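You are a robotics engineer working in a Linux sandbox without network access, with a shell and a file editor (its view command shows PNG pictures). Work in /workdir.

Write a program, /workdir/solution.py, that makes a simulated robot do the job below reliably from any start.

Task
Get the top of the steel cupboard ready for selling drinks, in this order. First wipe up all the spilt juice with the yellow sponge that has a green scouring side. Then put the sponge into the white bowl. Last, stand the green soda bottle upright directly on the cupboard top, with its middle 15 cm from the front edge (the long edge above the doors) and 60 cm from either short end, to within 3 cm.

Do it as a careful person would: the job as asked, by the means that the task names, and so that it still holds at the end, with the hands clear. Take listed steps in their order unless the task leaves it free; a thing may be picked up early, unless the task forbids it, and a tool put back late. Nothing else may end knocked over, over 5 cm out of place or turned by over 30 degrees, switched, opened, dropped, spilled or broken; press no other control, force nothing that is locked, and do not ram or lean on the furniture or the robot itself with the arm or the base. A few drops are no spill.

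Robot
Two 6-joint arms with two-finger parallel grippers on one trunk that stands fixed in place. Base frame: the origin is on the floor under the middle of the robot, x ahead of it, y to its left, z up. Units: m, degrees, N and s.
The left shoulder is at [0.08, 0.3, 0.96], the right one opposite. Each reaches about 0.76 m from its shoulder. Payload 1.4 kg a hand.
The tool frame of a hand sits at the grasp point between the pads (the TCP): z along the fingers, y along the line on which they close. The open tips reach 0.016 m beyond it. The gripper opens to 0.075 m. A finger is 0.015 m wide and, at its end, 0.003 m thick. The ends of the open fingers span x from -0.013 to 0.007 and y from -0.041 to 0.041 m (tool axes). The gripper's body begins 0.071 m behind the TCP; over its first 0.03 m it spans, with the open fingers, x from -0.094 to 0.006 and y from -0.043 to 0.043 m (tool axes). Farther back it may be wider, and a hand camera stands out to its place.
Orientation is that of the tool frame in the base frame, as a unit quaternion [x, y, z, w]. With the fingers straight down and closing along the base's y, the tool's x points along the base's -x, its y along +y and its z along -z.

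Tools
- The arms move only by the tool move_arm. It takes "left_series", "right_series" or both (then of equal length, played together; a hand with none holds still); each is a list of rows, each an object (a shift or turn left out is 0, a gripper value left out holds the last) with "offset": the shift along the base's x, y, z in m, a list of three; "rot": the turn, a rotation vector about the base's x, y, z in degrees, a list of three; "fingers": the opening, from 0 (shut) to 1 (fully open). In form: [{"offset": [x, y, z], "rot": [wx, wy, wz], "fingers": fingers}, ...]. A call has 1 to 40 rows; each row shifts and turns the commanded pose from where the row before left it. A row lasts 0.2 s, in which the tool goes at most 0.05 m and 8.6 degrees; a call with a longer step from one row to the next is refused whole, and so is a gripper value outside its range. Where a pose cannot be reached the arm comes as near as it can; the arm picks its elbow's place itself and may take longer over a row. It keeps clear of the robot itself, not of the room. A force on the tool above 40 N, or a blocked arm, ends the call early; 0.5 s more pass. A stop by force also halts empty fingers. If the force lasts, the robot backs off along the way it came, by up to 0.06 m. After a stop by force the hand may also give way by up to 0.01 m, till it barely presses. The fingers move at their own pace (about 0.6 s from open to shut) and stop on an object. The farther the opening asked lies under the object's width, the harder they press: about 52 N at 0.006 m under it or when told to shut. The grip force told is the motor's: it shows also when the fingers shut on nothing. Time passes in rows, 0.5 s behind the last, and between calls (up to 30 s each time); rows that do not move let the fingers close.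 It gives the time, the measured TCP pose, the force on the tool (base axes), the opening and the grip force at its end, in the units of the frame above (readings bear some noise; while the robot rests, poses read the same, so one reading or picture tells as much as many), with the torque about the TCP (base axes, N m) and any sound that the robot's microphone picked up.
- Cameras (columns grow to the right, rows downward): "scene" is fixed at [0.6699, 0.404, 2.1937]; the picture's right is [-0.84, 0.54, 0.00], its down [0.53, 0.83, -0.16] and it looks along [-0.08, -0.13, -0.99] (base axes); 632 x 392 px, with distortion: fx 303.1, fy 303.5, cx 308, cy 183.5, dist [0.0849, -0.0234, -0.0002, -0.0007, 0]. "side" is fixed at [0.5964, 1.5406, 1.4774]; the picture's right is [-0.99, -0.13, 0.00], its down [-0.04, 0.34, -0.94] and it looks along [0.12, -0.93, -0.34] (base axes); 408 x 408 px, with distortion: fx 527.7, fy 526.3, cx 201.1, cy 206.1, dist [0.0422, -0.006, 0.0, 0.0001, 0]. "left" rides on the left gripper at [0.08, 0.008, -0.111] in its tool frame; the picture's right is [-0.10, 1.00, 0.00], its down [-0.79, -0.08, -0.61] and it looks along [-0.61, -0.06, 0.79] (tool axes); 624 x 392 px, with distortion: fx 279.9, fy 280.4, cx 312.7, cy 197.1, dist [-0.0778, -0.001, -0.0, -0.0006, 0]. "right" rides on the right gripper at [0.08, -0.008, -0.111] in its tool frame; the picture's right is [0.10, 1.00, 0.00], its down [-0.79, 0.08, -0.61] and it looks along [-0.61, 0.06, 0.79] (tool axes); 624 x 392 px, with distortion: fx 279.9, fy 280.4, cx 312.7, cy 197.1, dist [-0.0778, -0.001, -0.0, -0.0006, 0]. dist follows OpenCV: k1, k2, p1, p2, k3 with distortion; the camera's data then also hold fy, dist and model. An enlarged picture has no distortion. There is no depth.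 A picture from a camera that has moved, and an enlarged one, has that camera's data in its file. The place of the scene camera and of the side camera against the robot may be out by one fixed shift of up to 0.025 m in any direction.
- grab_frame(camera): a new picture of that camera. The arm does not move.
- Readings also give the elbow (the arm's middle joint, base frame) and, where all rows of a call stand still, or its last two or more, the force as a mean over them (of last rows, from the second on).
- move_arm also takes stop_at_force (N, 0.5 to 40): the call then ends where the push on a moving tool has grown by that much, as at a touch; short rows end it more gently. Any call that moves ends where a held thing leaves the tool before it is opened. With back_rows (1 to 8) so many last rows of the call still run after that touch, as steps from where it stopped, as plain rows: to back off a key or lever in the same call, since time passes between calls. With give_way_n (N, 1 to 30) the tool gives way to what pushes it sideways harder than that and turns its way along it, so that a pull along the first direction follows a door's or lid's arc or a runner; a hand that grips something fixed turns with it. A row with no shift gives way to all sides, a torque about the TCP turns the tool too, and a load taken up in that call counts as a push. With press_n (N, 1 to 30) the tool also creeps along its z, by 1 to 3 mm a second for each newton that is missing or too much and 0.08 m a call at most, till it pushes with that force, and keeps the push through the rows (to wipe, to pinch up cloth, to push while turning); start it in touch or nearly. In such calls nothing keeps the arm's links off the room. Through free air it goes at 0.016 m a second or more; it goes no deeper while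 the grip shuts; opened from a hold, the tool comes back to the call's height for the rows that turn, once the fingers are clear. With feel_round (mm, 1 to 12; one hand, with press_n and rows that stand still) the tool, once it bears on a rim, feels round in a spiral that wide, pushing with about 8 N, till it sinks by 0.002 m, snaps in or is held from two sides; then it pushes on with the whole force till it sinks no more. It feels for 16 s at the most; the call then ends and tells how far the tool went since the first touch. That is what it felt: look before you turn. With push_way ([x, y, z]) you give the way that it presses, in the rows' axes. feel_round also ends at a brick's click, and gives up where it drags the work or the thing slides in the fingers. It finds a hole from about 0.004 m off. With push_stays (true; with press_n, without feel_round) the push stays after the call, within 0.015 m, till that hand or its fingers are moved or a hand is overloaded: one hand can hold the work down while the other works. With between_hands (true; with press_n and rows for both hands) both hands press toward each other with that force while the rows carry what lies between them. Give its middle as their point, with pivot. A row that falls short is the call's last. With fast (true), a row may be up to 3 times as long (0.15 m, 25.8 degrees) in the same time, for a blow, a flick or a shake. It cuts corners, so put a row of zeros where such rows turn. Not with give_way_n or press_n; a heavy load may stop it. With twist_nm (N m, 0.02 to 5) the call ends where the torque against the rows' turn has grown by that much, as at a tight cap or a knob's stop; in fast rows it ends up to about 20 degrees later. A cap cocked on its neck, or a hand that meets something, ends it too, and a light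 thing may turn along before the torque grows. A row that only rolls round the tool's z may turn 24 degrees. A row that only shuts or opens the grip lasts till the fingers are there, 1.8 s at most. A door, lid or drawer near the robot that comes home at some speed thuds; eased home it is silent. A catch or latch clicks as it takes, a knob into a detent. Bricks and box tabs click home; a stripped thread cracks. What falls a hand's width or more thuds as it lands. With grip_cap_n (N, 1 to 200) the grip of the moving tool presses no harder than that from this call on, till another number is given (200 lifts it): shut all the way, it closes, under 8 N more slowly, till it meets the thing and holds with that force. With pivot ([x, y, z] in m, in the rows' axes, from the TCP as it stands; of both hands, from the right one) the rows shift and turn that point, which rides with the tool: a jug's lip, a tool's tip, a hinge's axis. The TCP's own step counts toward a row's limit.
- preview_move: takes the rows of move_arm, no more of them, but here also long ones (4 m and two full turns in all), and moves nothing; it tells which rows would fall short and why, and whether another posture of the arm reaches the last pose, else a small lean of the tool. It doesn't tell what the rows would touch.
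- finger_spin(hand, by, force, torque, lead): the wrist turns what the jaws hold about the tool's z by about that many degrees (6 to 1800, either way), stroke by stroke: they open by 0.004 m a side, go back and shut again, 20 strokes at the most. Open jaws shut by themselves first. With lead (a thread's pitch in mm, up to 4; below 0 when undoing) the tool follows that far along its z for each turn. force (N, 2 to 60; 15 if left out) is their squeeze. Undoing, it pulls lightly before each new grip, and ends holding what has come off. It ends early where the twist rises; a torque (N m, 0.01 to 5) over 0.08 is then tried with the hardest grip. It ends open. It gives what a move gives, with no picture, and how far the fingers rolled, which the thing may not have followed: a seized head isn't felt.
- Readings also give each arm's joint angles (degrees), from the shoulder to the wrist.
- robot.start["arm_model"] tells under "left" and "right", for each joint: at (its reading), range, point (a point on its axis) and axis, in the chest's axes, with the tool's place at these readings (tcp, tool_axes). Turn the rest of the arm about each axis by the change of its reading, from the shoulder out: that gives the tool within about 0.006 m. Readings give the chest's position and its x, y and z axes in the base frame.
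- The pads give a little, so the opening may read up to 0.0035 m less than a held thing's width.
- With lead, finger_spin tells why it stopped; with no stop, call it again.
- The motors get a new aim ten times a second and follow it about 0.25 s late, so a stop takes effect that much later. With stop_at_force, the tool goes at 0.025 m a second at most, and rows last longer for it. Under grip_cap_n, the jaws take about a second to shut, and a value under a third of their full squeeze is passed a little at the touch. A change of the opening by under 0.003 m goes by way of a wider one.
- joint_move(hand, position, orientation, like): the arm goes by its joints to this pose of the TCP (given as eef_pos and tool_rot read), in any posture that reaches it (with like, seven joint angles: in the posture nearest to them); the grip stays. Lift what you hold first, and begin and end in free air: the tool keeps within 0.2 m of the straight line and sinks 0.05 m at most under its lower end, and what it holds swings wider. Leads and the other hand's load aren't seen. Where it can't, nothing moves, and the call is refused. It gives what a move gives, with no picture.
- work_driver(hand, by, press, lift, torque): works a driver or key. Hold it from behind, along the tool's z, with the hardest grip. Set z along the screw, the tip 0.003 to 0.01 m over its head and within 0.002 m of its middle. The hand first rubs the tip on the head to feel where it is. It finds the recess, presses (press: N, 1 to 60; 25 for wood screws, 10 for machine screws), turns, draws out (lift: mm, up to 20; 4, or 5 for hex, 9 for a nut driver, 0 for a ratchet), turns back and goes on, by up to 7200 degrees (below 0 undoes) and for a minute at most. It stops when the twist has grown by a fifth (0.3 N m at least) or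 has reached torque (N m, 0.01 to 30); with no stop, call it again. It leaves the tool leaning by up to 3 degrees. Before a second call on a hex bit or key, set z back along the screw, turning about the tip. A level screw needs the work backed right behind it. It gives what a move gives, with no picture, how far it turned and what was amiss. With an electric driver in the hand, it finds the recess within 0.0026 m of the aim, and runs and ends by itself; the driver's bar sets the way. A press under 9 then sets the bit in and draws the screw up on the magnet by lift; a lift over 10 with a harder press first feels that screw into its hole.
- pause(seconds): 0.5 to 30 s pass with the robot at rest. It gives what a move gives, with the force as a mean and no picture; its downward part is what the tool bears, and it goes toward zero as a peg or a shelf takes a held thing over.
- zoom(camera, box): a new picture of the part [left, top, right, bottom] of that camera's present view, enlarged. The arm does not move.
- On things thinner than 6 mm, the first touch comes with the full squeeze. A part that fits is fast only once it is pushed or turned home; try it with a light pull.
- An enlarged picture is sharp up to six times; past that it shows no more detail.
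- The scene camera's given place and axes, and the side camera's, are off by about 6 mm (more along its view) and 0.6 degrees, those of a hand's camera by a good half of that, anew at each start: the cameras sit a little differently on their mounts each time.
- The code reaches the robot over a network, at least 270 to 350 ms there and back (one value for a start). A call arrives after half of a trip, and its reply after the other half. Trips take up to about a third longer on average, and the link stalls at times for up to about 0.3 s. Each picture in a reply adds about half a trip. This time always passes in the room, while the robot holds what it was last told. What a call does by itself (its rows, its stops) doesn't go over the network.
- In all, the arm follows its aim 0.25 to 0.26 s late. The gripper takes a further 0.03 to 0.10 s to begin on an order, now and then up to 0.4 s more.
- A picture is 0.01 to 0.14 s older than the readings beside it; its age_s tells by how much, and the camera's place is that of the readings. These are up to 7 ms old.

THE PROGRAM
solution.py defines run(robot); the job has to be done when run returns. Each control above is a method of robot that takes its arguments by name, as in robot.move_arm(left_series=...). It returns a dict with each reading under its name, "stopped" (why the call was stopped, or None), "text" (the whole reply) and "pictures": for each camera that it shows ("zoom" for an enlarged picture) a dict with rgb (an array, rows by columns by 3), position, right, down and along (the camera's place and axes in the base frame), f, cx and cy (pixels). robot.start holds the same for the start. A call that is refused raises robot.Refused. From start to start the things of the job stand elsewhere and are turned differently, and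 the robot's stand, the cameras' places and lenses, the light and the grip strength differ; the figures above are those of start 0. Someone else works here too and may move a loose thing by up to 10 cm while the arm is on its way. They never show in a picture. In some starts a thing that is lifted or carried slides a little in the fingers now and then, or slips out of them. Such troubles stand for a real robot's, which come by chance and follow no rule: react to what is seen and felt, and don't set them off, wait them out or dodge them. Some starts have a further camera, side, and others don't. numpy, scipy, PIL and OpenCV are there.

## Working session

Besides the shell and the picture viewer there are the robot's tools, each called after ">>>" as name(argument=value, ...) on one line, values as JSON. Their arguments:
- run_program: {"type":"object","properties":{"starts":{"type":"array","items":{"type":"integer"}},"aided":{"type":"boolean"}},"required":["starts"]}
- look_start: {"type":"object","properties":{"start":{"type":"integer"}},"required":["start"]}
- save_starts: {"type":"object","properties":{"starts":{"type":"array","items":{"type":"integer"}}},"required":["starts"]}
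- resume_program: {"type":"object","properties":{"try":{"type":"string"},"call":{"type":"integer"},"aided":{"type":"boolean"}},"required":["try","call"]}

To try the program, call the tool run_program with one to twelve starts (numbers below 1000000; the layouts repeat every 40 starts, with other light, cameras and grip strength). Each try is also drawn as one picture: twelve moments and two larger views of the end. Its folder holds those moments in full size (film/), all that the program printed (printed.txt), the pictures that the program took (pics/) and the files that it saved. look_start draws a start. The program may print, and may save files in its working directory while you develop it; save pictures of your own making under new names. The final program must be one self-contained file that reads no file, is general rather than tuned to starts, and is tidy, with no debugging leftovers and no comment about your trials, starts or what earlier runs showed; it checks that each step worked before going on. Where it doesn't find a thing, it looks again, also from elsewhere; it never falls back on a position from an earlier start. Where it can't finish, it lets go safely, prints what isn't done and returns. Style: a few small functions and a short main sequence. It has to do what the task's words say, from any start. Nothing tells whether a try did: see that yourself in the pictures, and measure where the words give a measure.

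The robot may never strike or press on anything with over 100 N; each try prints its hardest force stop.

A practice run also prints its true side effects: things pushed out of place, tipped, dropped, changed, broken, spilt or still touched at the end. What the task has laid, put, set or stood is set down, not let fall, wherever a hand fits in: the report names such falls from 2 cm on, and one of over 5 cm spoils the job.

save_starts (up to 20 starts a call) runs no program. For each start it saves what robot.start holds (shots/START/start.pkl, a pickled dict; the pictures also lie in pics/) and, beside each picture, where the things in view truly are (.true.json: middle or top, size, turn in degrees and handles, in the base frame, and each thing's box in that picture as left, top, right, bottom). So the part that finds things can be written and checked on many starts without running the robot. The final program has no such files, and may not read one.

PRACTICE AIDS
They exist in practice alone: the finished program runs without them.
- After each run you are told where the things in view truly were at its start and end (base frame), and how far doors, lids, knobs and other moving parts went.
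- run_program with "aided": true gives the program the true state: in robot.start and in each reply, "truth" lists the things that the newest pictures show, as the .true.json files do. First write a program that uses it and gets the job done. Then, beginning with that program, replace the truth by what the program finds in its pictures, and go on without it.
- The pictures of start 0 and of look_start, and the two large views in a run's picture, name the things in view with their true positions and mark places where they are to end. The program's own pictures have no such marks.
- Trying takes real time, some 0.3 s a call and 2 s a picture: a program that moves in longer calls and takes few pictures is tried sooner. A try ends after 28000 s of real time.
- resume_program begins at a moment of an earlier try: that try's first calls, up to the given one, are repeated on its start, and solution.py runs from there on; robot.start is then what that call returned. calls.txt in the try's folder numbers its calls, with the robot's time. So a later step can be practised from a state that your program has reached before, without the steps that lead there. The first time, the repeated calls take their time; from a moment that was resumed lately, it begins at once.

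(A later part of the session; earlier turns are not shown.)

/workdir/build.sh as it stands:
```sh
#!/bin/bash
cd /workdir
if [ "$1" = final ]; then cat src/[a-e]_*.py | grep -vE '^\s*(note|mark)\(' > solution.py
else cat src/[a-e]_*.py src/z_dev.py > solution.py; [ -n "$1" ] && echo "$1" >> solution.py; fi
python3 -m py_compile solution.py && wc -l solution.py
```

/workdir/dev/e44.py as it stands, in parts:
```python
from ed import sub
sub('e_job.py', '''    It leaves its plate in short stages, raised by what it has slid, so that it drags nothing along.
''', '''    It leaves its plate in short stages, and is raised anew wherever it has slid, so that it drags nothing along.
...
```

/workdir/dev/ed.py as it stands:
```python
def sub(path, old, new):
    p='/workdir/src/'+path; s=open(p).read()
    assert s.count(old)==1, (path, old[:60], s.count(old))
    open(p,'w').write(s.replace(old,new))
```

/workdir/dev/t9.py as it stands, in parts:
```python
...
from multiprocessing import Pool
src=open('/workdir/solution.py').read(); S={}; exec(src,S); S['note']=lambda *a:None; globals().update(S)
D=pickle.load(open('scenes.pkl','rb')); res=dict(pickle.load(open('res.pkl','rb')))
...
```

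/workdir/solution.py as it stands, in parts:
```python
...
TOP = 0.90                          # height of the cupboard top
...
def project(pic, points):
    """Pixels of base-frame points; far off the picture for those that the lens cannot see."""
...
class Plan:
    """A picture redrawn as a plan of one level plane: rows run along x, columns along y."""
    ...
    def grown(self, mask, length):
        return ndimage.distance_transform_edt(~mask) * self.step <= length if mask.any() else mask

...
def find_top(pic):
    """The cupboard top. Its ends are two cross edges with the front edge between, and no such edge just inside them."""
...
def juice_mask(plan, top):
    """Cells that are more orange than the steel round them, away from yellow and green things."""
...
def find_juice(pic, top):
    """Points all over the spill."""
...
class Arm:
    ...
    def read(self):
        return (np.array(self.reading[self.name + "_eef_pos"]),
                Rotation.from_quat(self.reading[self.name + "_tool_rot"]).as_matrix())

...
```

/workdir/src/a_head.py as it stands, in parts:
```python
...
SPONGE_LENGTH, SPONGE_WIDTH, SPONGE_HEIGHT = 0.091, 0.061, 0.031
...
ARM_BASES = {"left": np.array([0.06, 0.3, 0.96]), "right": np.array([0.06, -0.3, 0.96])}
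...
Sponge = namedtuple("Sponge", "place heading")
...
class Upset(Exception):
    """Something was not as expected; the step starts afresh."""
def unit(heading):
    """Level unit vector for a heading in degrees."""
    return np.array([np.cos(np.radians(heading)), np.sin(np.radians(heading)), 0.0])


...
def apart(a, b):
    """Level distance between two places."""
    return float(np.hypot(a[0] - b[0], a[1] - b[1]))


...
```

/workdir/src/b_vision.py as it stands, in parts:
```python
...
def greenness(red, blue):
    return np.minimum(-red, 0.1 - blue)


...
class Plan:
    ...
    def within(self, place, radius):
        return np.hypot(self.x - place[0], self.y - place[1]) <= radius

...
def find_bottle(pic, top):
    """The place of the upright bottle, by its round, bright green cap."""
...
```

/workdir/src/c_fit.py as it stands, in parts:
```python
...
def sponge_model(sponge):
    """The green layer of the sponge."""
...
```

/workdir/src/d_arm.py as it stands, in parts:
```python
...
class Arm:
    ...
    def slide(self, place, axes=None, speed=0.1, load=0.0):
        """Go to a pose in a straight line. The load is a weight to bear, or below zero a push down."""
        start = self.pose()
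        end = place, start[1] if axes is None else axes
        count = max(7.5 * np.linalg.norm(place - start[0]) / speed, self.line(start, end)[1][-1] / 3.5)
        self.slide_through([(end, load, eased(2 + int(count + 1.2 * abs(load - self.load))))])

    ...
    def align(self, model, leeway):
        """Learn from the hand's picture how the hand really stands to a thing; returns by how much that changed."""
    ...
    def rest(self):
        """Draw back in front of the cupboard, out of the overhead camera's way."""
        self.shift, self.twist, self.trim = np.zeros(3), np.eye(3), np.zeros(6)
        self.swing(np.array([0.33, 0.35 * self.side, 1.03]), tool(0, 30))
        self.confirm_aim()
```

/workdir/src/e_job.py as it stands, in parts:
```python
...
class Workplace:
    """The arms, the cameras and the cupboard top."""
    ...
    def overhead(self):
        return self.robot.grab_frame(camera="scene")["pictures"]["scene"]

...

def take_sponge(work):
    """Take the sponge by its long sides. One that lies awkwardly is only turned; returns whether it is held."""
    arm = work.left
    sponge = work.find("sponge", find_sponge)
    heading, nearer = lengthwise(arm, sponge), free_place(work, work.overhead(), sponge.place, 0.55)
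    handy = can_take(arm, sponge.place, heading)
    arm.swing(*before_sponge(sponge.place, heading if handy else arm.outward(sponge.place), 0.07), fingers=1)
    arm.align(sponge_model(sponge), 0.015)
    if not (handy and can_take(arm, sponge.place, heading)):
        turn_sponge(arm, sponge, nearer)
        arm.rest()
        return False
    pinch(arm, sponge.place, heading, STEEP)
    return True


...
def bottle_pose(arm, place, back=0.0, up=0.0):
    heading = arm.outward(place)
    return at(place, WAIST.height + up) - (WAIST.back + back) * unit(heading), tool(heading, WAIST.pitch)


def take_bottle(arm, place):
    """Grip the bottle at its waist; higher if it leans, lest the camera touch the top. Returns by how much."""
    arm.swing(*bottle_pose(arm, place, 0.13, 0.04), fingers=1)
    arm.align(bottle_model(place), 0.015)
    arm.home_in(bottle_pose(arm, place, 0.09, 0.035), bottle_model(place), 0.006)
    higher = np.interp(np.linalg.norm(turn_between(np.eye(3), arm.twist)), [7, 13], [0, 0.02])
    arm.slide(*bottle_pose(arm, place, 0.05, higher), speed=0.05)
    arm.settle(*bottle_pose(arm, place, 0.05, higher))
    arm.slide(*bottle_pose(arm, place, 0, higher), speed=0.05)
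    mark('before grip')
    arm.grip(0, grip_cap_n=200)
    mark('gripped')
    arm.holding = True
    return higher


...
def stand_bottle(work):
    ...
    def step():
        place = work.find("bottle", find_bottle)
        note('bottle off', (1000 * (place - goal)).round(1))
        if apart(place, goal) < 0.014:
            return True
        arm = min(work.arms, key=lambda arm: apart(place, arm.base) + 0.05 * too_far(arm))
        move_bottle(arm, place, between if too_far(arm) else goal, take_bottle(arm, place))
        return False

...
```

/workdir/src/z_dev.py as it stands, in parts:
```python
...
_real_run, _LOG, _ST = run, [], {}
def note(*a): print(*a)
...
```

>>> run_program(starts=[2007,3039,3090,3044,3053,3033,3031,3051,3000,3012,3022,3069], aided=true)

```text
start 2007: the program ran to its end; ended at 167 s after 80 calls; force stops 0; side effects: none; picture: runs/049_start2007/film.png
truly, at the start (base frame, m): sponge middle [0.61, 0.17, 0.916]; cereal bowl middle [0.754, 0.145, 0.934], turned -93.0 degrees; soda bottle middle [0.57, -0.2, 1.02], turned 0.0 degrees; steel cupboard top top [0.742, 0.05, 0.9], turned -90.0 degrees; plastic plate middle [0.57, -0.2, 0.906], turned 0.0 degrees; dish cloth middle [0.651, 0.469, 0.901]; lid middle [0.57, -0.2, 1.132], turned 0.0 degrees; urn tap lever middle [0.703, -0.33, 1.073], turned to 0.0 degrees (shut 0.0, open 60.0); urn heat dial middle [0.75, -0.27, 0.951], turned to 180.0 degrees (shut 180.0, open 0.0); left steel cupboard sliding door middle [0.492, 0.316, 0.528], slid to 0.0 (shut 0.0, open 0.44); right steel cupboard sliding door middle [0.514, -0.216, 0.528], slid to 0.0 (shut 0.0, open 0.44)
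truly, at the end (base frame, m): sponge middle [0.751, 0.147, 0.941]; cereal bowl middle [0.753, 0.145, 0.934], turned -94.0 degrees; soda bottle middle [0.595, 0.05, 1.016], turned 22.0 degrees; steel cupboard top top [0.742, 0.05, 0.9], turned -90.0 degrees; plastic plate middle [0.57, -0.2, 0.906], turned 0.0 degrees; dish cloth middle [0.651, 0.469, 0.901]; urn tap lever middle [0.703, -0.33, 1.073], turned to 0.0 degrees (shut 0.0, open 60.0); lid middle [0.595, 0.05, 1.128], turned 22.0 degrees; urn heat dial middle [0.75, -0.27, 0.951], turned to 180.0 degrees (shut 180.0, open 0.0)
truly, parts that move: urn tap lever turns from 0 (shut) to 60 (open) degrees: 0 at the start, 0 to 0 on the way, 0 at the end; urn heat dial turns from 180 (shut) to 0 (open) degrees: 180 at the start, 180 to 180 on the way, 180 at the end; left steel cupboard sliding door slides from 0 (shut) to 440 (open) mm: 0 at the start, 0 to 0 on the way, 0 at the end; right steel cupboard sliding door slides from 0 (shut) to 440 (open) mm: 0 at the start, 0 to 0 on the way, 0 at the end; lunch box clip turns from 0 (shut) to 95 (open) degrees: 0 at the start, 0 to 0 on the way, 0 at the end; lunch box lid turns from 0 (shut) to 105 (open) degrees: -0 at the start, -0 to -0 on the way, -0 at the end
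The job is done.

start 3039: the program ran to its end; ended at 173 s after 85 calls; force stops 0; side effects: none; picture: runs/049_start3039/film.png
truly, at the start (base frame, m): sponge middle [0.567, 0.263, 0.916]; cereal bowl middle [0.764, 0.254, 0.934], turned 123.0 degrees; soda bottle middle [0.57, -0.15, 1.02], turned 0.0 degrees; steel cupboard top top [0.742, 0.1, 0.9], turned -90.0 degrees; plastic plate middle [0.57, -0.15, 0.906], turned 0.0 degrees; dish cloth middle [0.651, 0.519, 0.901]; lid middle [0.57, -0.15, 1.132], turned 0.0 degrees; urn tap lever middle [0.703, -0.28, 1.073], turned to 0.0 degrees (shut 0.0, open 60.0); urn heat dial middle [0.75, -0.22, 0.951], turned to 180.0 degrees (shut 180.0, open 0.0); left steel cupboard sliding door middle [0.492, 0.366, 0.528], slid to 0.0 (shut 0.0, open 0.44); right steel cupboard sliding door middle [0.514, -0.166, 0.528], slid to 0.0 (shut 0.0, open 0.44)
truly, at the end (base frame, m): sponge middle [0.76, 0.255, 0.941]; cereal bowl middle [0.763, 0.254, 0.934], turned 124.0 degrees; soda bottle middle [0.591, 0.102, 1.016], turned 22.0 degrees; steel cupboard top top [0.742, 0.1, 0.9], turned -90.0 degrees; plastic plate middle [0.57, -0.15, 0.906], turned 0.0 degrees; lid middle [0.591, 0.102, 1.128], turned 22.0 degrees; urn tap lever middle [0.703, -0.28, 1.073], turned to 0.0 degrees (shut 0.0, open 60.0); dish cloth middle [0.651, 0.519, 0.901]; urn heat dial middle [0.75, -0.22, 0.951], turned to 180.0 degrees (shut 180.0, open 0.0)
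truly, parts that move: urn tap lever turns from 0 (shut) to 60 (open) degrees: 0 at the start, 0 to 0 on the way, 0 at the end; urn heat dial turns from 180 (shut) to 0 (open) degrees: 180 at the start, 180 to 180 on the way, 180 at the end; left steel cupboard sliding door slides from 0 (shut) to 440 (open) mm: 0 at the start, 0 to 0 on the way, 0 at the end; right steel cupboard sliding door slides from 0 (shut) to 440 (open) mm: 0 at the start, 0 to 0 on the way, 0 at the end; lunch box clip turns from 0 (shut) to 95 (open) degrees: 0 at the start, 0 to 0 on the way, 0 at the end; lunch box lid turns from 0 (shut) to 105 (open) degrees: -0 at the start, -0 to -0 on the way, -0 at the end; spray bottle trigger turns from 0 (shut) to 20 (open) degrees: -0 at the start, -0 to -0 on the way, -0 at the end
The job is done.

start 3090: the program ran to its end; ended at 210 s after 101 calls; force stops 0; side effects: none; picture: runs/049_start3090/film.png
truly, at the start (base frame, m): sponge middle [0.646, 0.325, 0.916]; cereal bowl middle [0.783, 0.046, 0.934], turned 97.0 degrees; soda bottle middle [0.57, -0.15, 1.02], turned 0.0 degrees; steel cupboard top top [0.742, 0.1, 0.9], turned -90.0 degrees; plastic plate middle [0.57, -0.15, 0.906], turned 0.0 degrees; dish cloth middle [0.651, 0.519, 0.901]; lid middle [0.57, -0.15, 1.132], turned 0.0 degrees; urn tap lever middle [0.703, -0.28, 1.073], turned to 0.0 degrees (shut 0.0, open 60.0); urn heat dial middle [0.75, -0.22, 0.951], turned to 180.0 degrees (shut 180.0, open 0.0); left steel cupboard sliding door middle [0.492, 0.366, 0.528], slid to 0.0 (shut 0.0, open 0.44); right steel cupboard sliding door middle [0.514, -0.166, 0.528], slid to 0.0 (shut 0.0, open 0.44)
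truly, at the end (base frame, m): sponge middle [0.775, 0.048, 0.941]; cereal bowl middle [0.782, 0.046, 0.934], turned 94.0 degrees; soda bottle middle [0.594, 0.1, 1.016], turned 21.0 degrees; steel cupboard top top [0.742, 0.1, 0.9], turned -90.0 degrees; plastic plate middle [0.57, -0.15, 0.906], turned 0.0 degrees; lid middle [0.594, 0.1, 1.128], turned 21.0 degrees; urn tap lever middle [0.703, -0.28, 1.073], turned to 0.0 degrees (shut 0.0, open 60.0); dish cloth middle [0.651, 0.519, 0.901]
truly, parts that move: urn tap lever turns from 0 (shut) to 60 (open) degrees: 0 at the start, 0 to 0 on the way, 0 at the end; urn heat dial turns from 180 (shut) to 0 (open) degrees: 180 at the start, 180 to 180 on the way, 180 at the end; left steel cupboard sliding door slides from 0 (shut) to 440 (open) mm: 0 at the start, 0 to 0 on the way, 0 at the end; right steel cupboard sliding door slides from 0 (shut) to 440 (open) mm: 0 at the start, 0 to 0 on the way, 0 at the end; lunch box clip turns from 0 (shut) to 95 (open) degrees: 0 at the start, 0 to 0 on the way, 0 at the end; lunch box lid turns from 0 (shut) to 105 (open) degrees: -0 at the start, -0 to -0 on the way, -0 at the end; spray bottle trigger turns from 0 (shut) to 20 (open) degrees: -0 at the start, -0 to -0 on the way, -0 at the end
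The job is done.

start 3044: the program ran to its end; ended at 178 s after 85 calls; force stops 0; side effects: none; picture: runs/049_start3044/film.png
truly, at the start (base frame, m): sponge middle [0.548, 0.26, 0.916]; cereal bowl middle [0.755, 0.201, 0.934], turned 89.0 degrees; soda bottle middle [0.57, -0.15, 1.02], turned 0.0 degrees; steel cupboard top top [0.742, 0.1, 0.9], turned -90.0 degrees; plastic plate middle [0.57, -0.15, 0.906], turned 0.0 degrees; dish cloth middle [0.651, 0.519, 0.901]; lid middle [0.57, -0.15, 1.132], turned 0.0 degrees; urn tap lever middle [0.703, -0.28, 1.073], turned to 0.0 degrees (shut 0.0, open 60.0); urn heat dial middle [0.75, -0.22, 0.951], turned to 180.0 degrees (shut 180.0, open 0.0); left steel cupboard sliding door middle [0.492, 0.366, 0.528], slid to 0.0 (shut 0.0, open 0.44); right steel cupboard sliding door middle [0.514, -0.166, 0.528], slid to 0.0 (shut 0.0, open 0.44)
truly, at the end (base frame, m): sponge middle [0.753, 0.202, 0.941]; cereal bowl middle [0.755, 0.201, 0.934], turned 89.0 degrees; soda bottle middle [0.591, 0.094, 1.016], turned 21.0 degrees; steel cupboard top top [0.742, 0.1, 0.9], turned -90.0 degrees; plastic plate middle [0.57, -0.15, 0.906], turned 0.0 degrees; urn tap lever middle [0.703, -0.28, 1.073], turned to 0.0 degrees (shut 0.0, open 60.0); lid middle [0.591, 0.094, 1.128], turned 21.0 degrees; dish cloth middle [0.651, 0.519, 0.901]; urn heat dial middle [0.75, -0.22, 0.951], turned to 180.0 degrees (shut 180.0, open 0.0)
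truly, parts that move: urn tap lever turns from 0 (shut) to 60 (open) degrees: 0 at the start, 0 to 0 on the way, 0 at the end; urn heat dial turns from 180 (shut) to 0 (open) degrees: 180 at the start, 180 to 180 on the way, 180 at the end; left steel cupboard sliding door slides from 0 (shut) to 440 (open) mm: 0 at the start, 0 to 0 on the way, 0 at the end; right steel cupboard sliding door slides from 0 (shut) to 440 (open) mm: 0 at the start, 0 to 0 on the way, 0 at the end; lunch box clip turns from 0 (shut) to 95 (open) degrees: 0 at the start, 0 to 0 on the way, 0 at the end; lunch box lid turns from 0 (shut) to 105 (open) degrees: -0 at the start, -0 to -0 on the way, -0 at the end
The job is done.

start 3053: the program ran to its end; ended at 168 s after 82 calls; force stops 0; side effects: none; picture: runs/049_start3053/film.png
truly, at the start (base frame, m): sponge middle [0.641, 0.286, 0.916]; cereal bowl middle [0.768, 0.098, 0.934], turned -9.0 degrees; soda bottle middle [0.57, -0.15, 1.02], turned 0.0 degrees; steel cupboard top top [0.742, 0.1, 0.9], turned -90.0 degrees; plastic plate middle [0.57, -0.15, 0.906], turned 0.0 degrees; dish cloth middle [0.651, 0.519, 0.901]; lid middle [0.57, -0.15, 1.132], turned 0.0 degrees; urn tap lever middle [0.703, -0.28, 1.073], turned to 0.0 degrees (shut 0.0, open 60.0); urn heat dial middle [0.75, -0.22, 0.951], turned to 180.0 degrees (shut 180.0, open 0.0); left steel cupboard sliding door middle [0.492, 0.366, 0.528], slid to 0.0 (shut 0.0, open 0.44); right steel cupboard sliding door middle [0.514, -0.166, 0.528], slid to 0.0 (shut 0.0, open 0.44)
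truly, at the end (base frame, m): sponge middle [0.762, 0.099, 0.941]; cereal bowl middle [0.765, 0.099, 0.934], turned -5.0 degrees; soda bottle middle [0.595, 0.098, 1.016], turned 21.0 degrees; steel cupboard top top [0.742, 0.1, 0.9], turned -90.0 degrees; plastic plate middle [0.57, -0.15, 0.906], turned 0.0 degrees; lid middle [0.595, 0.098, 1.128], turned 21.0 degrees; urn tap lever middle [0.703, -0.28, 1.073], turned to 0.0 degrees (shut 0.0, open 60.0); dish cloth middle [0.651, 0.519, 0.901]; urn heat dial middle [0.75, -0.22, 0.951], turned to 180.0 degrees (shut 180.0, open 0.0)
truly, parts that move: urn tap lever turns from 0 (shut) to 60 (open) degrees: 0 at the start, 0 to 0 on the way, 0 at the end; urn heat dial turns from 180 (shut) to 0 (open) degrees: 180 at the start, 180 to 180 on the way, 180 at the end; left steel cupboard sliding door slides from 0 (shut) to 440 (open) mm: 0 at the start, 0 to 0 on the way, 0 at the end; right steel cupboard sliding door slides from 0 (shut) to 440 (open) mm: 0 at the start, 0 to 0 on the way, 0 at the end; lunch box clip turns from 0 (shut) to 95 (open) degrees: 0 at the start, 0 to 0 on the way, 0 at the end; lunch box lid turns from 0 (shut) to 105 (open) degrees: -0 at the start, -0 to -0 on the way, -0 at the end
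The job is done.

start 3033: the program ran to its end; ended at 162 s after 77 calls; force stops 0; side effects: none; picture: runs/049_start3033/film.png
truly, at the start (base frame, m): sponge middle [0.589, 0.235, 0.916]; cereal bowl middle [0.763, 0.151, 0.934], turned 158.0 degrees; soda bottle middle [0.57, -0.2, 1.02], turned 0.0 degrees; steel cupboard top top [0.742, 0.05, 0.9], turned -90.0 degrees; plastic plate middle [0.57, -0.2, 0.906], turned 0.0 degrees; dish cloth middle [0.651, 0.469, 0.901]; lid middle [0.57, -0.2, 1.132], turned 0.0 degrees; urn tap lever middle [0.703, -0.33, 1.073], turned to 0.0 degrees (shut 0.0, open 60.0); urn heat dial middle [0.75, -0.27, 0.951], turned to 180.0 degrees (shut 180.0, open 0.0); left steel cupboard sliding door middle [0.492, 0.316, 0.528], slid to 0.0 (shut 0.0, open 0.44); right steel cupboard sliding door middle [0.514, -0.216, 0.528], slid to 0.0 (shut 0.0, open 0.44)
truly, at the end (base frame, m): sponge middle [0.759, 0.153, 0.941]; cereal bowl middle [0.763, 0.151, 0.934], turned 158.0 degrees; soda bottle middle [0.593, 0.05, 1.016], turned 21.0 degrees; steel cupboard top top [0.742, 0.05, 0.9], turned -90.0 degrees; plastic plate middle [0.57, -0.2, 0.906], turned 0.0 degrees; dish cloth middle [0.651, 0.469, 0.901]; urn tap lever middle [0.703, -0.33, 1.073], turned to 0.0 degrees (shut 0.0, open 60.0); lid middle [0.593, 0.05, 1.128], turned 21.0 degrees; urn heat dial middle [0.75, -0.27, 0.951], turned to 180.0 degrees (shut 180.0, open 0.0)
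truly, parts that move: urn tap lever turns from 0 (shut) to 60 (open) degrees: 0 at the start, 0 to 0 on the way, 0 at the end; urn heat dial turns from 180 (shut) to 0 (open) degrees: 180 at the start, 180 to 180 on the way, 180 at the end; left steel cupboard sliding door slides from 0 (shut) to 440 (open) mm: 0 at the start, 0 to 0 on the way, 0 at the end; right steel cupboard sliding door slides from 0 (shut) to 440 (open) mm: 0 at the start, 0 to 0 on the way, 0 at the end; lunch box clip turns from 0 (shut) to 95 (open) degrees: 0 at the start, 0 to 0 on the way, 0 at the end; lunch box lid turns from 0 (shut) to 105 (open) degrees: -0 at the start, -0 to -0 on the way, -0 at the end
The job is done.

start 3031: the program ran to its end; ended at 259 s after 123 calls; force stops 0; side effects: none; picture: runs/049_start3031/film.png
truly, at the start (base frame, m): sponge middle [0.662, 0.281, 0.916]; cereal bowl middle [0.825, 0.195, 0.934], turned -103.0 degrees; soda bottle middle [0.62, -0.15, 1.02], turned 0.0 degrees; steel cupboard top top [0.792, 0.1, 0.9], turned -90.0 degrees; plastic plate middle [0.62, -0.15, 0.906], turned 0.0 degrees; lid middle [0.62, -0.15, 1.132], turned 0.0 degrees; dish cloth middle [0.701, 0.519, 0.901]; left steel cupboard sliding door middle [0.542, 0.366, 0.528], slid to 0.0 (shut 0.0, open 0.44); urn tap lever middle [0.753, -0.28, 1.073], turned to 0.0 degrees (shut 0.0, open 60.0); right steel cupboard sliding door middle [0.564, -0.166, 0.528], slid to 0.0 (shut 0.0, open 0.44); urn heat dial middle [0.8, -0.22, 0.951], turned to 180.0 degrees (shut 180.0, open 0.0)
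truly, at the end (base frame, m): sponge middle [0.817, 0.199, 0.942]; cereal bowl middle [0.824, 0.195, 0.934], turned -100.0 degrees; soda bottle middle [0.645, 0.107, 1.016], turned 26.0 degrees; steel cupboard top top [0.792, 0.1, 0.9], turned -90.0 degrees; plastic plate middle [0.62, -0.15, 0.906], turned 0.0 degrees; lid middle [0.645, 0.107, 1.128], turned 26.0 degrees; dish cloth middle [0.701, 0.519, 0.901]; urn tap lever middle [0.753, -0.28, 1.073], turned to 0.0 degrees (shut 0.0, open 60.0)
truly, parts that move: left steel cupboard sliding door slides from 0 (shut) to 440 (open) mm: 0 at the start, 0 to 0 on the way, 0 at the end; urn tap lever turns from 0 (shut) to 60 (open) degrees: 0 at the start, 0 to 0 on the way, 0 at the end; right steel cupboard sliding door slides from 0 (shut) to 440 (open) mm: 0 at the start, 0 to 0 on the way, 0 at the end; urn heat dial turns from 180 (shut) to 0 (open) degrees: 180 at the start, 180 to 180 on the way, 180 at the end; lunch box clip turns from 0 (shut) to 95 (open) degrees: 0 at the start, 0 to 0 on the way, 0 at the end; lunch box lid turns from 0 (shut) to 105 (open) degrees: -0 at the start, -0 to -0 on the way, -0 at the end
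The job is done.

start 3051: the program ran to its end; ended at 191 s after 92 calls; force stops 0; side effects: none; picture: runs/049_start3051/film.png
truly, at the start (base frame, m): sponge middle [0.688, 0.298, 0.916]; cereal bowl middle [0.75, 0.042, 0.934], turned -78.0 degrees; soda bottle middle [0.57, -0.15, 1.02], turned 0.0 degrees; steel cupboard top top [0.742, 0.1, 0.9], turned -90.0 degrees; plastic plate middle [0.57, -0.15, 0.906], turned 0.0 degrees; dish cloth middle [0.651, 0.519, 0.901]; lid middle [0.57, -0.15, 1.132], turned 0.0 degrees; urn tap lever middle [0.703, -0.28, 1.073], turned to 0.0 degrees (shut 0.0, open 60.0); urn heat dial middle [0.75, -0.22, 0.951], turned to 180.0 degrees (shut 180.0, open 0.0); left steel cupboard sliding door middle [0.492, 0.366, 0.528], slid to 0.0 (shut 0.0, open 0.44); right steel cupboard sliding door middle [0.514, -0.166, 0.528], slid to 0.0 (shut 0.0, open 0.44)
truly, at the end (base frame, m): sponge middle [0.748, 0.043, 0.941]; cereal bowl middle [0.75, 0.042, 0.934], turned -77.0 degrees; soda bottle middle [0.596, 0.104, 1.016], turned 21.0 degrees; steel cupboard top top [0.742, 0.1, 0.9], turned -90.0 degrees; plastic plate middle [0.57, -0.15, 0.906], turned 0.0 degrees; lid middle [0.596, 0.104, 1.128], turned 21.0 degrees; urn tap lever middle [0.703, -0.28, 1.073], turned to 0.0 degrees (shut 0.0, open 60.0); dish cloth middle [0.651, 0.519, 0.901]
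truly, parts that move: urn tap lever turns from 0 (shut) to 60 (open) degrees: 0 at the start, 0 to 0 on the way, 0 at the end; urn heat dial turns from 180 (shut) to 0 (open) degrees: 180 at the start, 180 to 180 on the way, 180 at the end; left steel cupboard sliding door slides from 0 (shut) to 440 (open) mm: 0 at the start, 0 to 0 on the way, 0 at the end; right steel cupboard sliding door slides from 0 (shut) to 440 (open) mm: 0 at the start, 0 to 0 on the way, 0 at the end; lunch box clip turns from 0 (shut) to 95 (open) degrees: 0 at the start, 0 to 0 on the way, 0 at the end; lunch box lid turns from 0 (shut) to 105 (open) degrees: -0 at the start, -0 to -0 on the way, -0 at the end; spray bottle trigger turns from 0 (shut) to 20 (open) degrees: -0 at the start, -0 to -0 on the way, -0 at the end
The job is done.

start 3000: the program ran to its end; ended at 188 s after 92 calls; force stops 0; side effects: none; picture: runs/049_start3000/film.png
truly, at the start (base frame, m): sponge middle [0.548, 0.253, 0.916]; cereal bowl middle [0.725, 0.216, 0.934], turned -179.0 degrees; soda bottle middle [0.57, -0.15, 1.02], turned 0.0 degrees; steel cupboard top top [0.742, 0.1, 0.9], turned -90.0 degrees; plastic plate middle [0.57, -0.15, 0.906], turned 0.0 degrees; dish cloth middle [0.651, 0.519, 0.901]; lid middle [0.57, -0.15, 1.132], turned 0.0 degrees; urn tap lever middle [0.703, -0.28, 1.073], turned to 0.0 degrees (shut 0.0, open 60.0); urn heat dial middle [0.75, -0.22, 0.951], turned to 180.0 degrees (shut 180.0, open 0.0); left steel cupboard sliding door middle [0.492, 0.366, 0.528], slid to 0.0 (shut 0.0, open 0.44); right steel cupboard sliding door middle [0.514, -0.166, 0.528], slid to 0.0 (shut 0.0, open 0.44)
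truly, at the end (base frame, m): sponge middle [0.72, 0.215, 0.941]; cereal bowl middle [0.725, 0.216, 0.934], turned -180.0 degrees; soda bottle middle [0.591, 0.102, 1.016], turned 21.0 degrees; steel cupboard top top [0.742, 0.1, 0.9], turned -90.0 degrees; plastic plate middle [0.57, -0.15, 0.906], turned 0.0 degrees; lid middle [0.591, 0.102, 1.128], turned 21.0 degrees; urn tap lever middle [0.703, -0.28, 1.073], turned to 0.0 degrees (shut 0.0, open 60.0); dish cloth middle [0.651, 0.519, 0.901]; urn heat dial middle [0.75, -0.22, 0.951], turned to 180.0 degrees (shut 180.0, open 0.0)
truly, parts that move: urn tap lever turns from 0 (shut) to 60 (open) degrees: 0 at the start, 0 to 0 on the way, 0 at the end; urn heat dial turns from 180 (shut) to 0 (open) degrees: 180 at the start, 180 to 180 on the way, 180 at the end; left steel cupboard sliding door slides from 0 (shut) to 440 (open) mm: 0 at the start, 0 to 0 on the way, 0 at the end; right steel cupboard sliding door slides from 0 (shut) to 440 (open) mm: 0 at the start, 0 to 0 on the way, 0 at the end; lunch box clip turns from 0 (shut) to 95 (open) degrees: 0 at the start, 0 to 0 on the way, 0 at the end; lunch box lid turns from 0 (shut) to 105 (open) degrees: -0 at the start, -0 to -0 on the way, -0 at the end
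The job is done.

start 3012: the program ran to its end; ended at 210 s after 102 calls; force stops 0; side effects: none; picture: runs/049_start3012/film.png
truly, at the start (base frame, m): sponge middle [0.611, 0.243, 0.916]; cereal bowl middle [0.785, 0.241, 0.934], turned -5.0 degrees; soda bottle middle [0.57, -0.1, 1.02], turned 0.0 degrees; steel cupboard top top [0.742, 0.15, 0.9], turned -90.0 degrees; plastic plate middle [0.57, -0.1, 0.906], turned 0.0 degrees; lid middle [0.57, -0.1, 1.132], turned 0.0 degrees; urn tap lever middle [0.703, -0.23, 1.073], turned to 0.0 degrees (shut 0.0, open 60.0); dish cloth middle [0.651, 0.569, 0.901]; urn heat dial middle [0.75, -0.17, 0.951], turned to 180.0 degrees (shut 180.0, open 0.0); left steel cupboard sliding door middle [0.492, 0.416, 0.528], slid to 0.0 (shut 0.0, open 0.44); right steel cupboard sliding door middle [0.514, -0.116, 0.528], slid to 0.0 (shut 0.0, open 0.44)
truly, at the end (base frame, m): sponge middle [0.785, 0.241, 0.941]; cereal bowl middle [0.785, 0.241, 0.934], turned -5.0 degrees; soda bottle middle [0.593, 0.142, 1.016], turned 26.0 degrees; steel cupboard top top [0.742, 0.15, 0.9], turned -90.0 degrees; lid middle [0.593, 0.142, 1.128], turned 26.0 degrees; plastic plate middle [0.57, -0.1, 0.906], turned 0.0 degrees; urn tap lever middle [0.703, -0.23, 1.073], turned to 0.0 degrees (shut 0.0, open 60.0); dish cloth middle [0.651, 0.569, 0.901]
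truly, parts that move: urn tap lever turns from 0 (shut) to 60 (open) degrees: 0 at the start, 0 to 0 on the way, 0 at the end; urn heat dial turns from 180 (shut) to 0 (open) degrees: 180 at the start, 180 to 180 on the way, 180 at the end; left steel cupboard sliding door slides from 0 (shut) to 440 (open) mm: 0 at the start, 0 to 0 on the way, 0 at the end; right steel cupboard sliding door slides from 0 (shut) to 440 (open) mm: 0 at the start, 0 to 0 on the way, 0 at the end; lunch box clip turns from 0 (shut) to 95 (open) degrees: 0 at the start, 0 to 0 on the way, 0 at the end; lunch box lid turns from 0 (shut) to 105 (open) degrees: -0 at the start, -0 to -0 on the way, -0 at the end
The job is done.

start 3022: the program ran to its end; ended at 171 s after 79 calls; force stops 0; side effects: none; picture: runs/049_start3022/film.png
truly, at the start (base frame, m): sponge middle [0.548, 0.261, 0.916]; cereal bowl middle [0.766, -0.015, 0.934], turned -107.0 degrees; soda bottle middle [0.57, -0.2, 1.02], turned 0.0 degrees; steel cupboard top top [0.742, 0.05, 0.9], turned -90.0 degrees; plastic plate middle [0.57, -0.2, 0.906], turned 0.0 degrees; dish cloth middle [0.651, 0.469, 0.901]; lid middle [0.57, -0.2, 1.132], turned 0.0 degrees; urn tap lever middle [0.703, -0.33, 1.073], turned to 0.0 degrees (shut 0.0, open 60.0); urn heat dial middle [0.75, -0.27, 0.951], turned to 180.0 degrees (shut 180.0, open 0.0); left steel cupboard sliding door middle [0.492, 0.316, 0.528], slid to 0.0 (shut 0.0, open 0.44); right steel cupboard sliding door middle [0.514, -0.216, 0.528], slid to 0.0 (shut 0.0, open 0.44)
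truly, at the end (base frame, m): sponge middle [0.756, -0.01, 0.943]; cereal bowl middle [0.765, -0.014, 0.934], turned -106.0 degrees; soda bottle middle [0.592, 0.051, 1.016], turned 22.0 degrees; steel cupboard top top [0.742, 0.05, 0.9], turned -90.0 degrees; plastic plate middle [0.57, -0.2, 0.906], turned 0.0 degrees; dish cloth middle [0.651, 0.469, 0.901]; urn tap lever middle [0.703, -0.33, 1.073], turned to 0.0 degrees (shut 0.0, open 60.0); lid middle [0.592, 0.051, 1.128], turned 22.0 degrees; urn heat dial middle [0.75, -0.27, 0.951], turned to 180.0 degrees (shut 180.0, open 0.0)
truly, parts that move: urn tap lever turns from 0 (shut) to 60 (open) degrees: 0 at the start, 0 to 0 on the way, 0 at the end; urn heat dial turns from 180 (shut) to 0 (open) degrees: 180 at the start, 180 to 180 on the way, 180 at the end; left steel cupboard sliding door slides from 0 (shut) to 440 (open) mm: 0 at the start, 0 to 0 on the way, 0 at the end; right steel cupboard sliding door slides from 0 (shut) to 440 (open) mm: 0 at the start, 0 to 0 on the way, 0 at the end; lunch box clip turns from 0 (shut) to 95 (open) degrees: 0 at the start, 0 to 0 on the way, 0 at the end; lunch box lid turns from 0 (shut) to 105 (open) degrees: -0 at the start, -0 to -0 on the way, -0 at the end
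The job is done.

start 3069: the program ran to its end; ended at 239 s after 113 calls; force stops 0; side effects: none; picture: runs/049_start3069/film.png
truly, at the start (base frame, m): sponge middle [0.625, 0.263, 0.916]; cereal bowl middle [0.813, 0.206, 0.934], turned -116.0 degrees; soda bottle middle [0.62, -0.1, 1.02], turned 0.0 degrees; steel cupboard top top [0.792, 0.15, 0.9], turned -90.0 degrees; plastic plate middle [0.62, -0.1, 0.906], turned 0.0 degrees; lid middle [0.62, -0.1, 1.132], turned 0.0 degrees; left steel cupboard sliding door middle [0.542, 0.416, 0.528], slid to 0.0 (shut 0.0, open 0.44); dish cloth middle [0.701, 0.569, 0.901]; urn tap lever middle [0.753, -0.23, 1.073], turned to 0.0 degrees (shut 0.0, open 60.0); urn heat dial middle [0.8, -0.17, 0.951], turned to 180.0 degrees (shut 180.0, open 0.0); right steel cupboard sliding door middle [0.564, -0.116, 0.528], slid to 0.0 (shut 0.0, open 0.44)
truly, at the end (base frame, m): sponge middle [0.803, 0.206, 0.942]; cereal bowl middle [0.811, 0.206, 0.934], turned -119.0 degrees; soda bottle middle [0.642, 0.146, 1.016], turned 26.0 degrees; steel cupboard top top [0.792, 0.15, 0.9], turned -90.0 degrees; lid middle [0.642, 0.146, 1.128], turned 26.0 degrees; plastic plate middle [0.62, -0.1, 0.906], turned 0.0 degrees; urn tap lever middle [0.753, -0.23, 1.073], turned to 0.0 degrees (shut 0.0, open 60.0)
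truly, parts that move: left steel cupboard sliding door slides from 0 (shut) to 440 (open) mm: 0 at the start, 0 to 0 on the way, 0 at the end; urn tap lever turns from 0 (shut) to 60 (open) degrees: 0 at the start, 0 to 0 on the way, 0 at the end; urn heat dial turns from 180 (shut) to 0 (open) degrees: 180 at the start, 180 to 180 on the way, 180 at the end; right steel cupboard sliding door slides from 0 (shut) to 440 (open) mm: 0 at the start, 0 to 0 on the way, 0 at the end; lunch box clip turns from 0 (shut) to 95 (open) degrees: 0 at the start, 0 to 0 on the way, 0 at the end; lunch box lid turns from 0 (shut) to 105 (open) degrees: -0 at the start, -0 to -0 on the way, -0 at the end
The job is done.
```

```bash
cd /workdir/dev; python3 sum.py 049; cat > wz.py <<'E'
import pickle,sys,glob,numpy as np,cv2
src=open('/workdir/solution.py').read(); S={}; exec(src,S); S['note']=lambda *a:None; globals().update(S)
ims=[]
for d in sorted(glob.glob(f'../runs/{sys.argv[1]}_start*')):
    import json
    from PIL import Image
    def load(f):
        j=json.load(open(f[:-3]+'json')); j={k:(np.array(v) if isinstance(v,list) else v) for k,v in j.items()}; j['rgb']=np.array(Image.open(f).convert('RGB')); return j
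    sc=load(sorted(glob.glob(d+'/pics/*_scene.png'))[1]); top=find_top(sc); m=find_juice(sc,top).mean(0)
    z=load(sorted(glob.glob(d+'/pics/*_zoom.png'))[0]); o=[]
    for pic in(sc,z):
        plan=Plan(pic,0,m,0.1,0.00125); px=project(pic,np.dstack([plan.x,plan.y,np.full_like(plan.x,TOP)])).astype(np.float32)
        o.append(cv2.remap(pic['rgb'],px[...,0],px[...,1],cv2.INTER_CUBIC))
    im=np.hstack(o).copy(); cv2.putText(im,d.split('start')[1],(3,14),0,0.5,(0,0,255),1); ims.append(im)
while len(ims)%4: ims.append(ims[0]*0)
cv2.imwrite('v.png',np.vstack([np.hstack(ims[i:i+4]) for i in range(0,len(ims),4)])[...,::-1])
E
python3 wz.py 049; grep -h 'left over' ../runs/049*/out.txt | tr '\n' ' '
```

```text
049:2007 p47 W0 h24 p48 (1,62) (2,41) B255 s0 s0 s0 s0 s0 t1 B3
049:3000 TURN p44 W0 h24 p47 (5,55) (5,41) B253 s0 s0 s0 s0 s0 B1
049:3012 p48 W0 h24 p46 (1,54) (0,41) B251 s0 s0 s0 s0 s0 t1 B81 t1 B6
049:3022 p41 W0 h39 p40 (17,62) (9,43) B253 s0 s0 s0 s0 s0 t1 B2
049:3031 p38 p45 W0 h34 p38 p43 (6,58) (8,42) B257 s40 s41 s41 s41 s41 s41 t1 B89 t1 B4
049:3033 p42 W0 h24 p47 (2,59) (4,41) B255 s0 s0 s0 s0 s0 t1 B2
049:3039 p46 W0 h24 p46 (1,52) (3,41) B246 s32 s32 s32 s32 s32 s32 t6 B8
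049:3044 p43 W0 h24 p45 (1,56) (2,41) B249 s0 s0 s0 s0 s0 t1 B2
049:3051 TURN p50 W0 h24 p52 (3,61) (2,41) B257 s0 s0 s0 s0 s0 t1 B5
049:3053 p40 W0 h24 p49 (3,58) (2,41) B251 s0 s0 s0 s0 s0 t1 B2
049:3069 TURN p31 p46 W0 h39 p40 (11,54) (8,42) B251 s0 s0 s0 s0 s0 B79 t1 B2
049:3090 p38 p44 W0 h34 p21 p44 (7,55) (7,41) B253 s0 s0 s0 s0 s0 t1 B1
left over 0 left over 0 left over 0 left over 0 left over 0 left over 0 left over 0 left over 0 left over 0 left over 0 left over 0 left over 0 
```

View /workdir/dev/v.png

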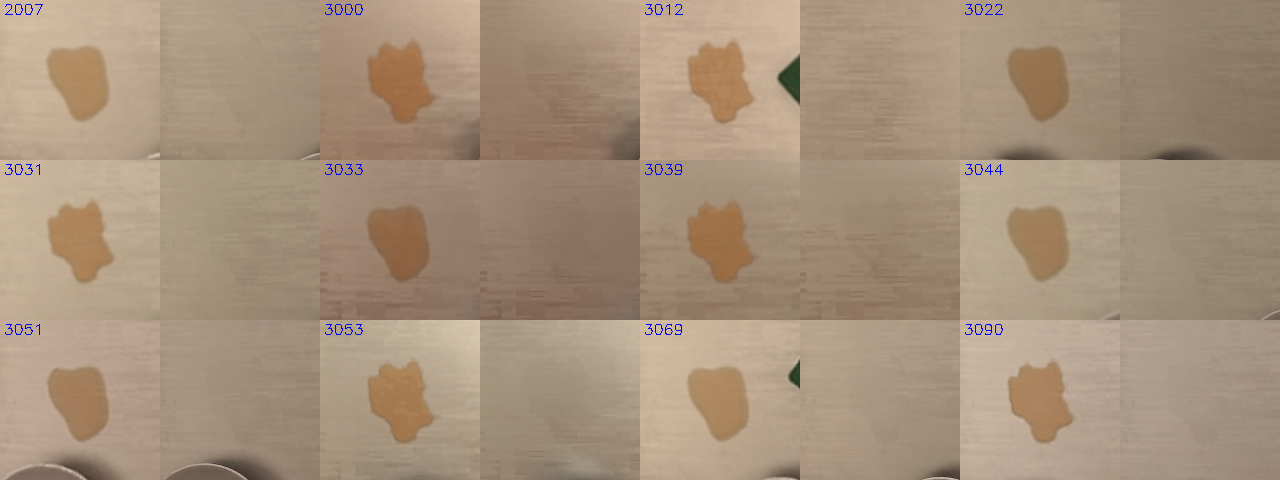

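```bash
cd /workdir/dev; cat > wz2.py <<'E'
import pickle,sys,glob,numpy as np,cv2,json
from PIL import Image
src=open('/workdir/solution.py').read(); S={}; exec(src,S); S['note']=lambda *a:None; globals().update(S)
ims=[]
def load(f):
    j=json.load(open(f[:-3]+'json')); j={k:(np.array(v) if isinstance(v,list) else v) for k,v in j.items()}; j['rgb']=np.array(Image.open(f).convert('RGB')); return j
for st in sys.argv[2:]:
    d=f'../runs/{sys.argv[1]}_start{st}'; F=sorted(glob.glob(d+'/pics/*_scene.png'))
    sc=load(F[1]); top=find_top(sc); m=find_juice(sc,top).mean(0)
    Z=sorted(glob.glob(d+'/pics/*_zoom.png')); later=[f for f in F if f[-13:]>Z[1][-12:]][0]; o=[]
    p0=Plan(sc,0,m,0.1,0.001); M=ndimage.binary_erosion(juice_mask(p0,top),iterations=3); R=p0.grown(M,0.018)&~p0.grown(M,0.008)
    for pic in(load(Z[0]),load(later)):
        plan=Plan(pic,0,m,0.1,0.001); print(st,'bright %.3f orange %.3f (before %.3f)'%(plan.bright[M].mean()-plan.bright[R].mean(),(plan.red-plan.blue)[M].mean()-(plan.red-plan.blue)[R].mean(),(p0.red-p0.blue)[M].mean()-(p0.red-p0.blue)[R].mean()))
        for l in(plan.bright,plan.red-plan.blue):
            l=ndimage.gaussian_filter(l,1.5)-ndimage.gaussian_filter(l,25); o.append(np.clip(128+l*2500,0,255).astype(np.uint8))
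    ims.append(np.hstack(o))
cv2.imwrite('v.png',np.vstack(ims))
E
python3 wz2.py 049 2007 3069 3090
```

```text
2007 bright -0.011 orange 0.004 (before 0.300)
2007 bright 0.003 orange -0.001 (before 0.300)
3069 bright -0.013 orange 0.002 (before 0.293)
3069 bright 0.001 orange 0.000 (before 0.293)
3090 bright -0.012 orange 0.002 (before 0.346)
3090 bright 0.006 orange -0.000 (before 0.346)
```

View /workdir/dev/v.png

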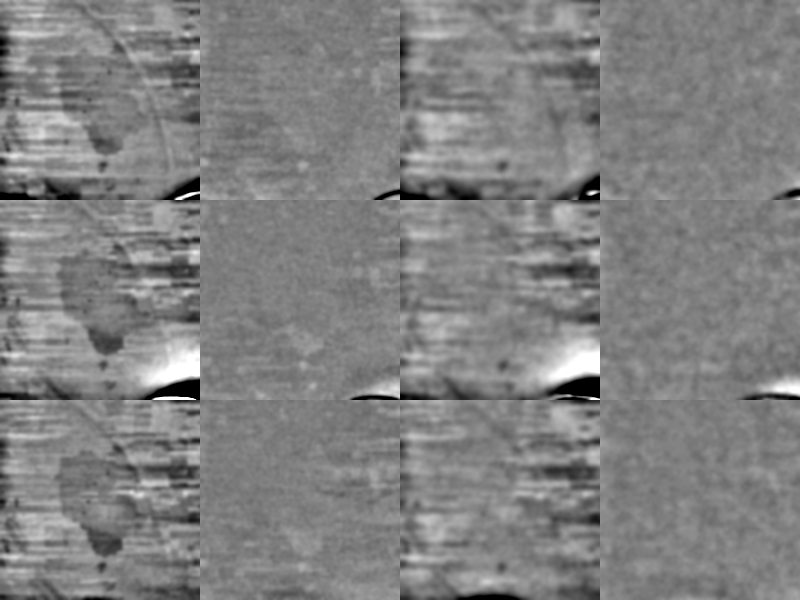

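```bash
cd /workdir/dev; python3 - <<'E'
from ed import sub
sub('e_job.py','''def take_sponge(work):''','''def sponge_has_moved(work, sponge):
    """Whether green shows from above beside the place where the sponge was found; the hand may hide the rest."""
    plan = Plan(work.overhead(), SPONGE_HEIGHT, sponge.place, 0.12)
    beside = plan.seen & plan.within(sponge.place, 0.12) & ~plan.within(sponge.place, 0.06)
    note('beside', ndimage.binary_opening(beside & (greenness(plan.red, plan.blue) > 0.2)).sum())
    return ndimage.binary_opening(beside & (greenness(plan.red, plan.blue) > 0.2)).sum() > 30


def take_sponge(work):''')
sub('e_job.py','''    arm.align(sponge_model(sponge), 0.015)
    if not (handy''','''    arm.align(sponge_model(sponge), 0.015)
    if sponge_has_moved(work, sponge):
        raise Upset("the sponge has been moved")
    if not (handy''')
sub('e_job.py','def take_bottle(arm, place):','def take_bottle(work, arm, place):')
sub('e_job.py','''    arm.slide(*bottle_pose(arm, place, 0, higher), speed=0.05)
''','''    seen = find_bottle(work.overhead(), work.top)
    note('still', None if seen is None else (1000 * (seen - place)).round())
    if seen is not None and apart(seen, place) > 0.01:
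        raise Upset("the bottle has been moved")
    arm.slide(*bottle_pose(arm, place, 0, higher), speed=0.05)
''')
sub('e_job.py','take_bottle(arm, place))','take_bottle(work, arm, place))')
E
cat > stale.py <<'E'
_find0=Workplace.find
def _find1(s,name,finder):
    r=_find0(s,name,finder); c=_ST.setdefault('cnt',{}); c[name]=c.get(name,0)+1
    rng=_ST.setdefault('rng',np.random.default_rng(int(s.robot.start['pictures']['scene']['rgb'].sum())))
    if (name,c[name]) in(('sponge',1),('bottle',1),('bowl',2)):
        while True:
            d=rng.uniform(0.02,0.1)*unit(rng.uniform(0,360))[:2]; p=(r.place if name=='sponge' else r)+d
            if p[0]>s.top.front+0.06 and apart(p,ARM_BASES['right' if name=='bottle' else 'left'])<(0.8 if name=='bowl' else 0.66): break
        print('STALE',name,(1000*d).round())
        return Sponge(p,r.heading) if name=='sponge' else p
    return r
Workplace.find=_find1
E
cd ..; ./build.sh "$(cat dev/stale.py)"
```

```text
1137 solution.py
```

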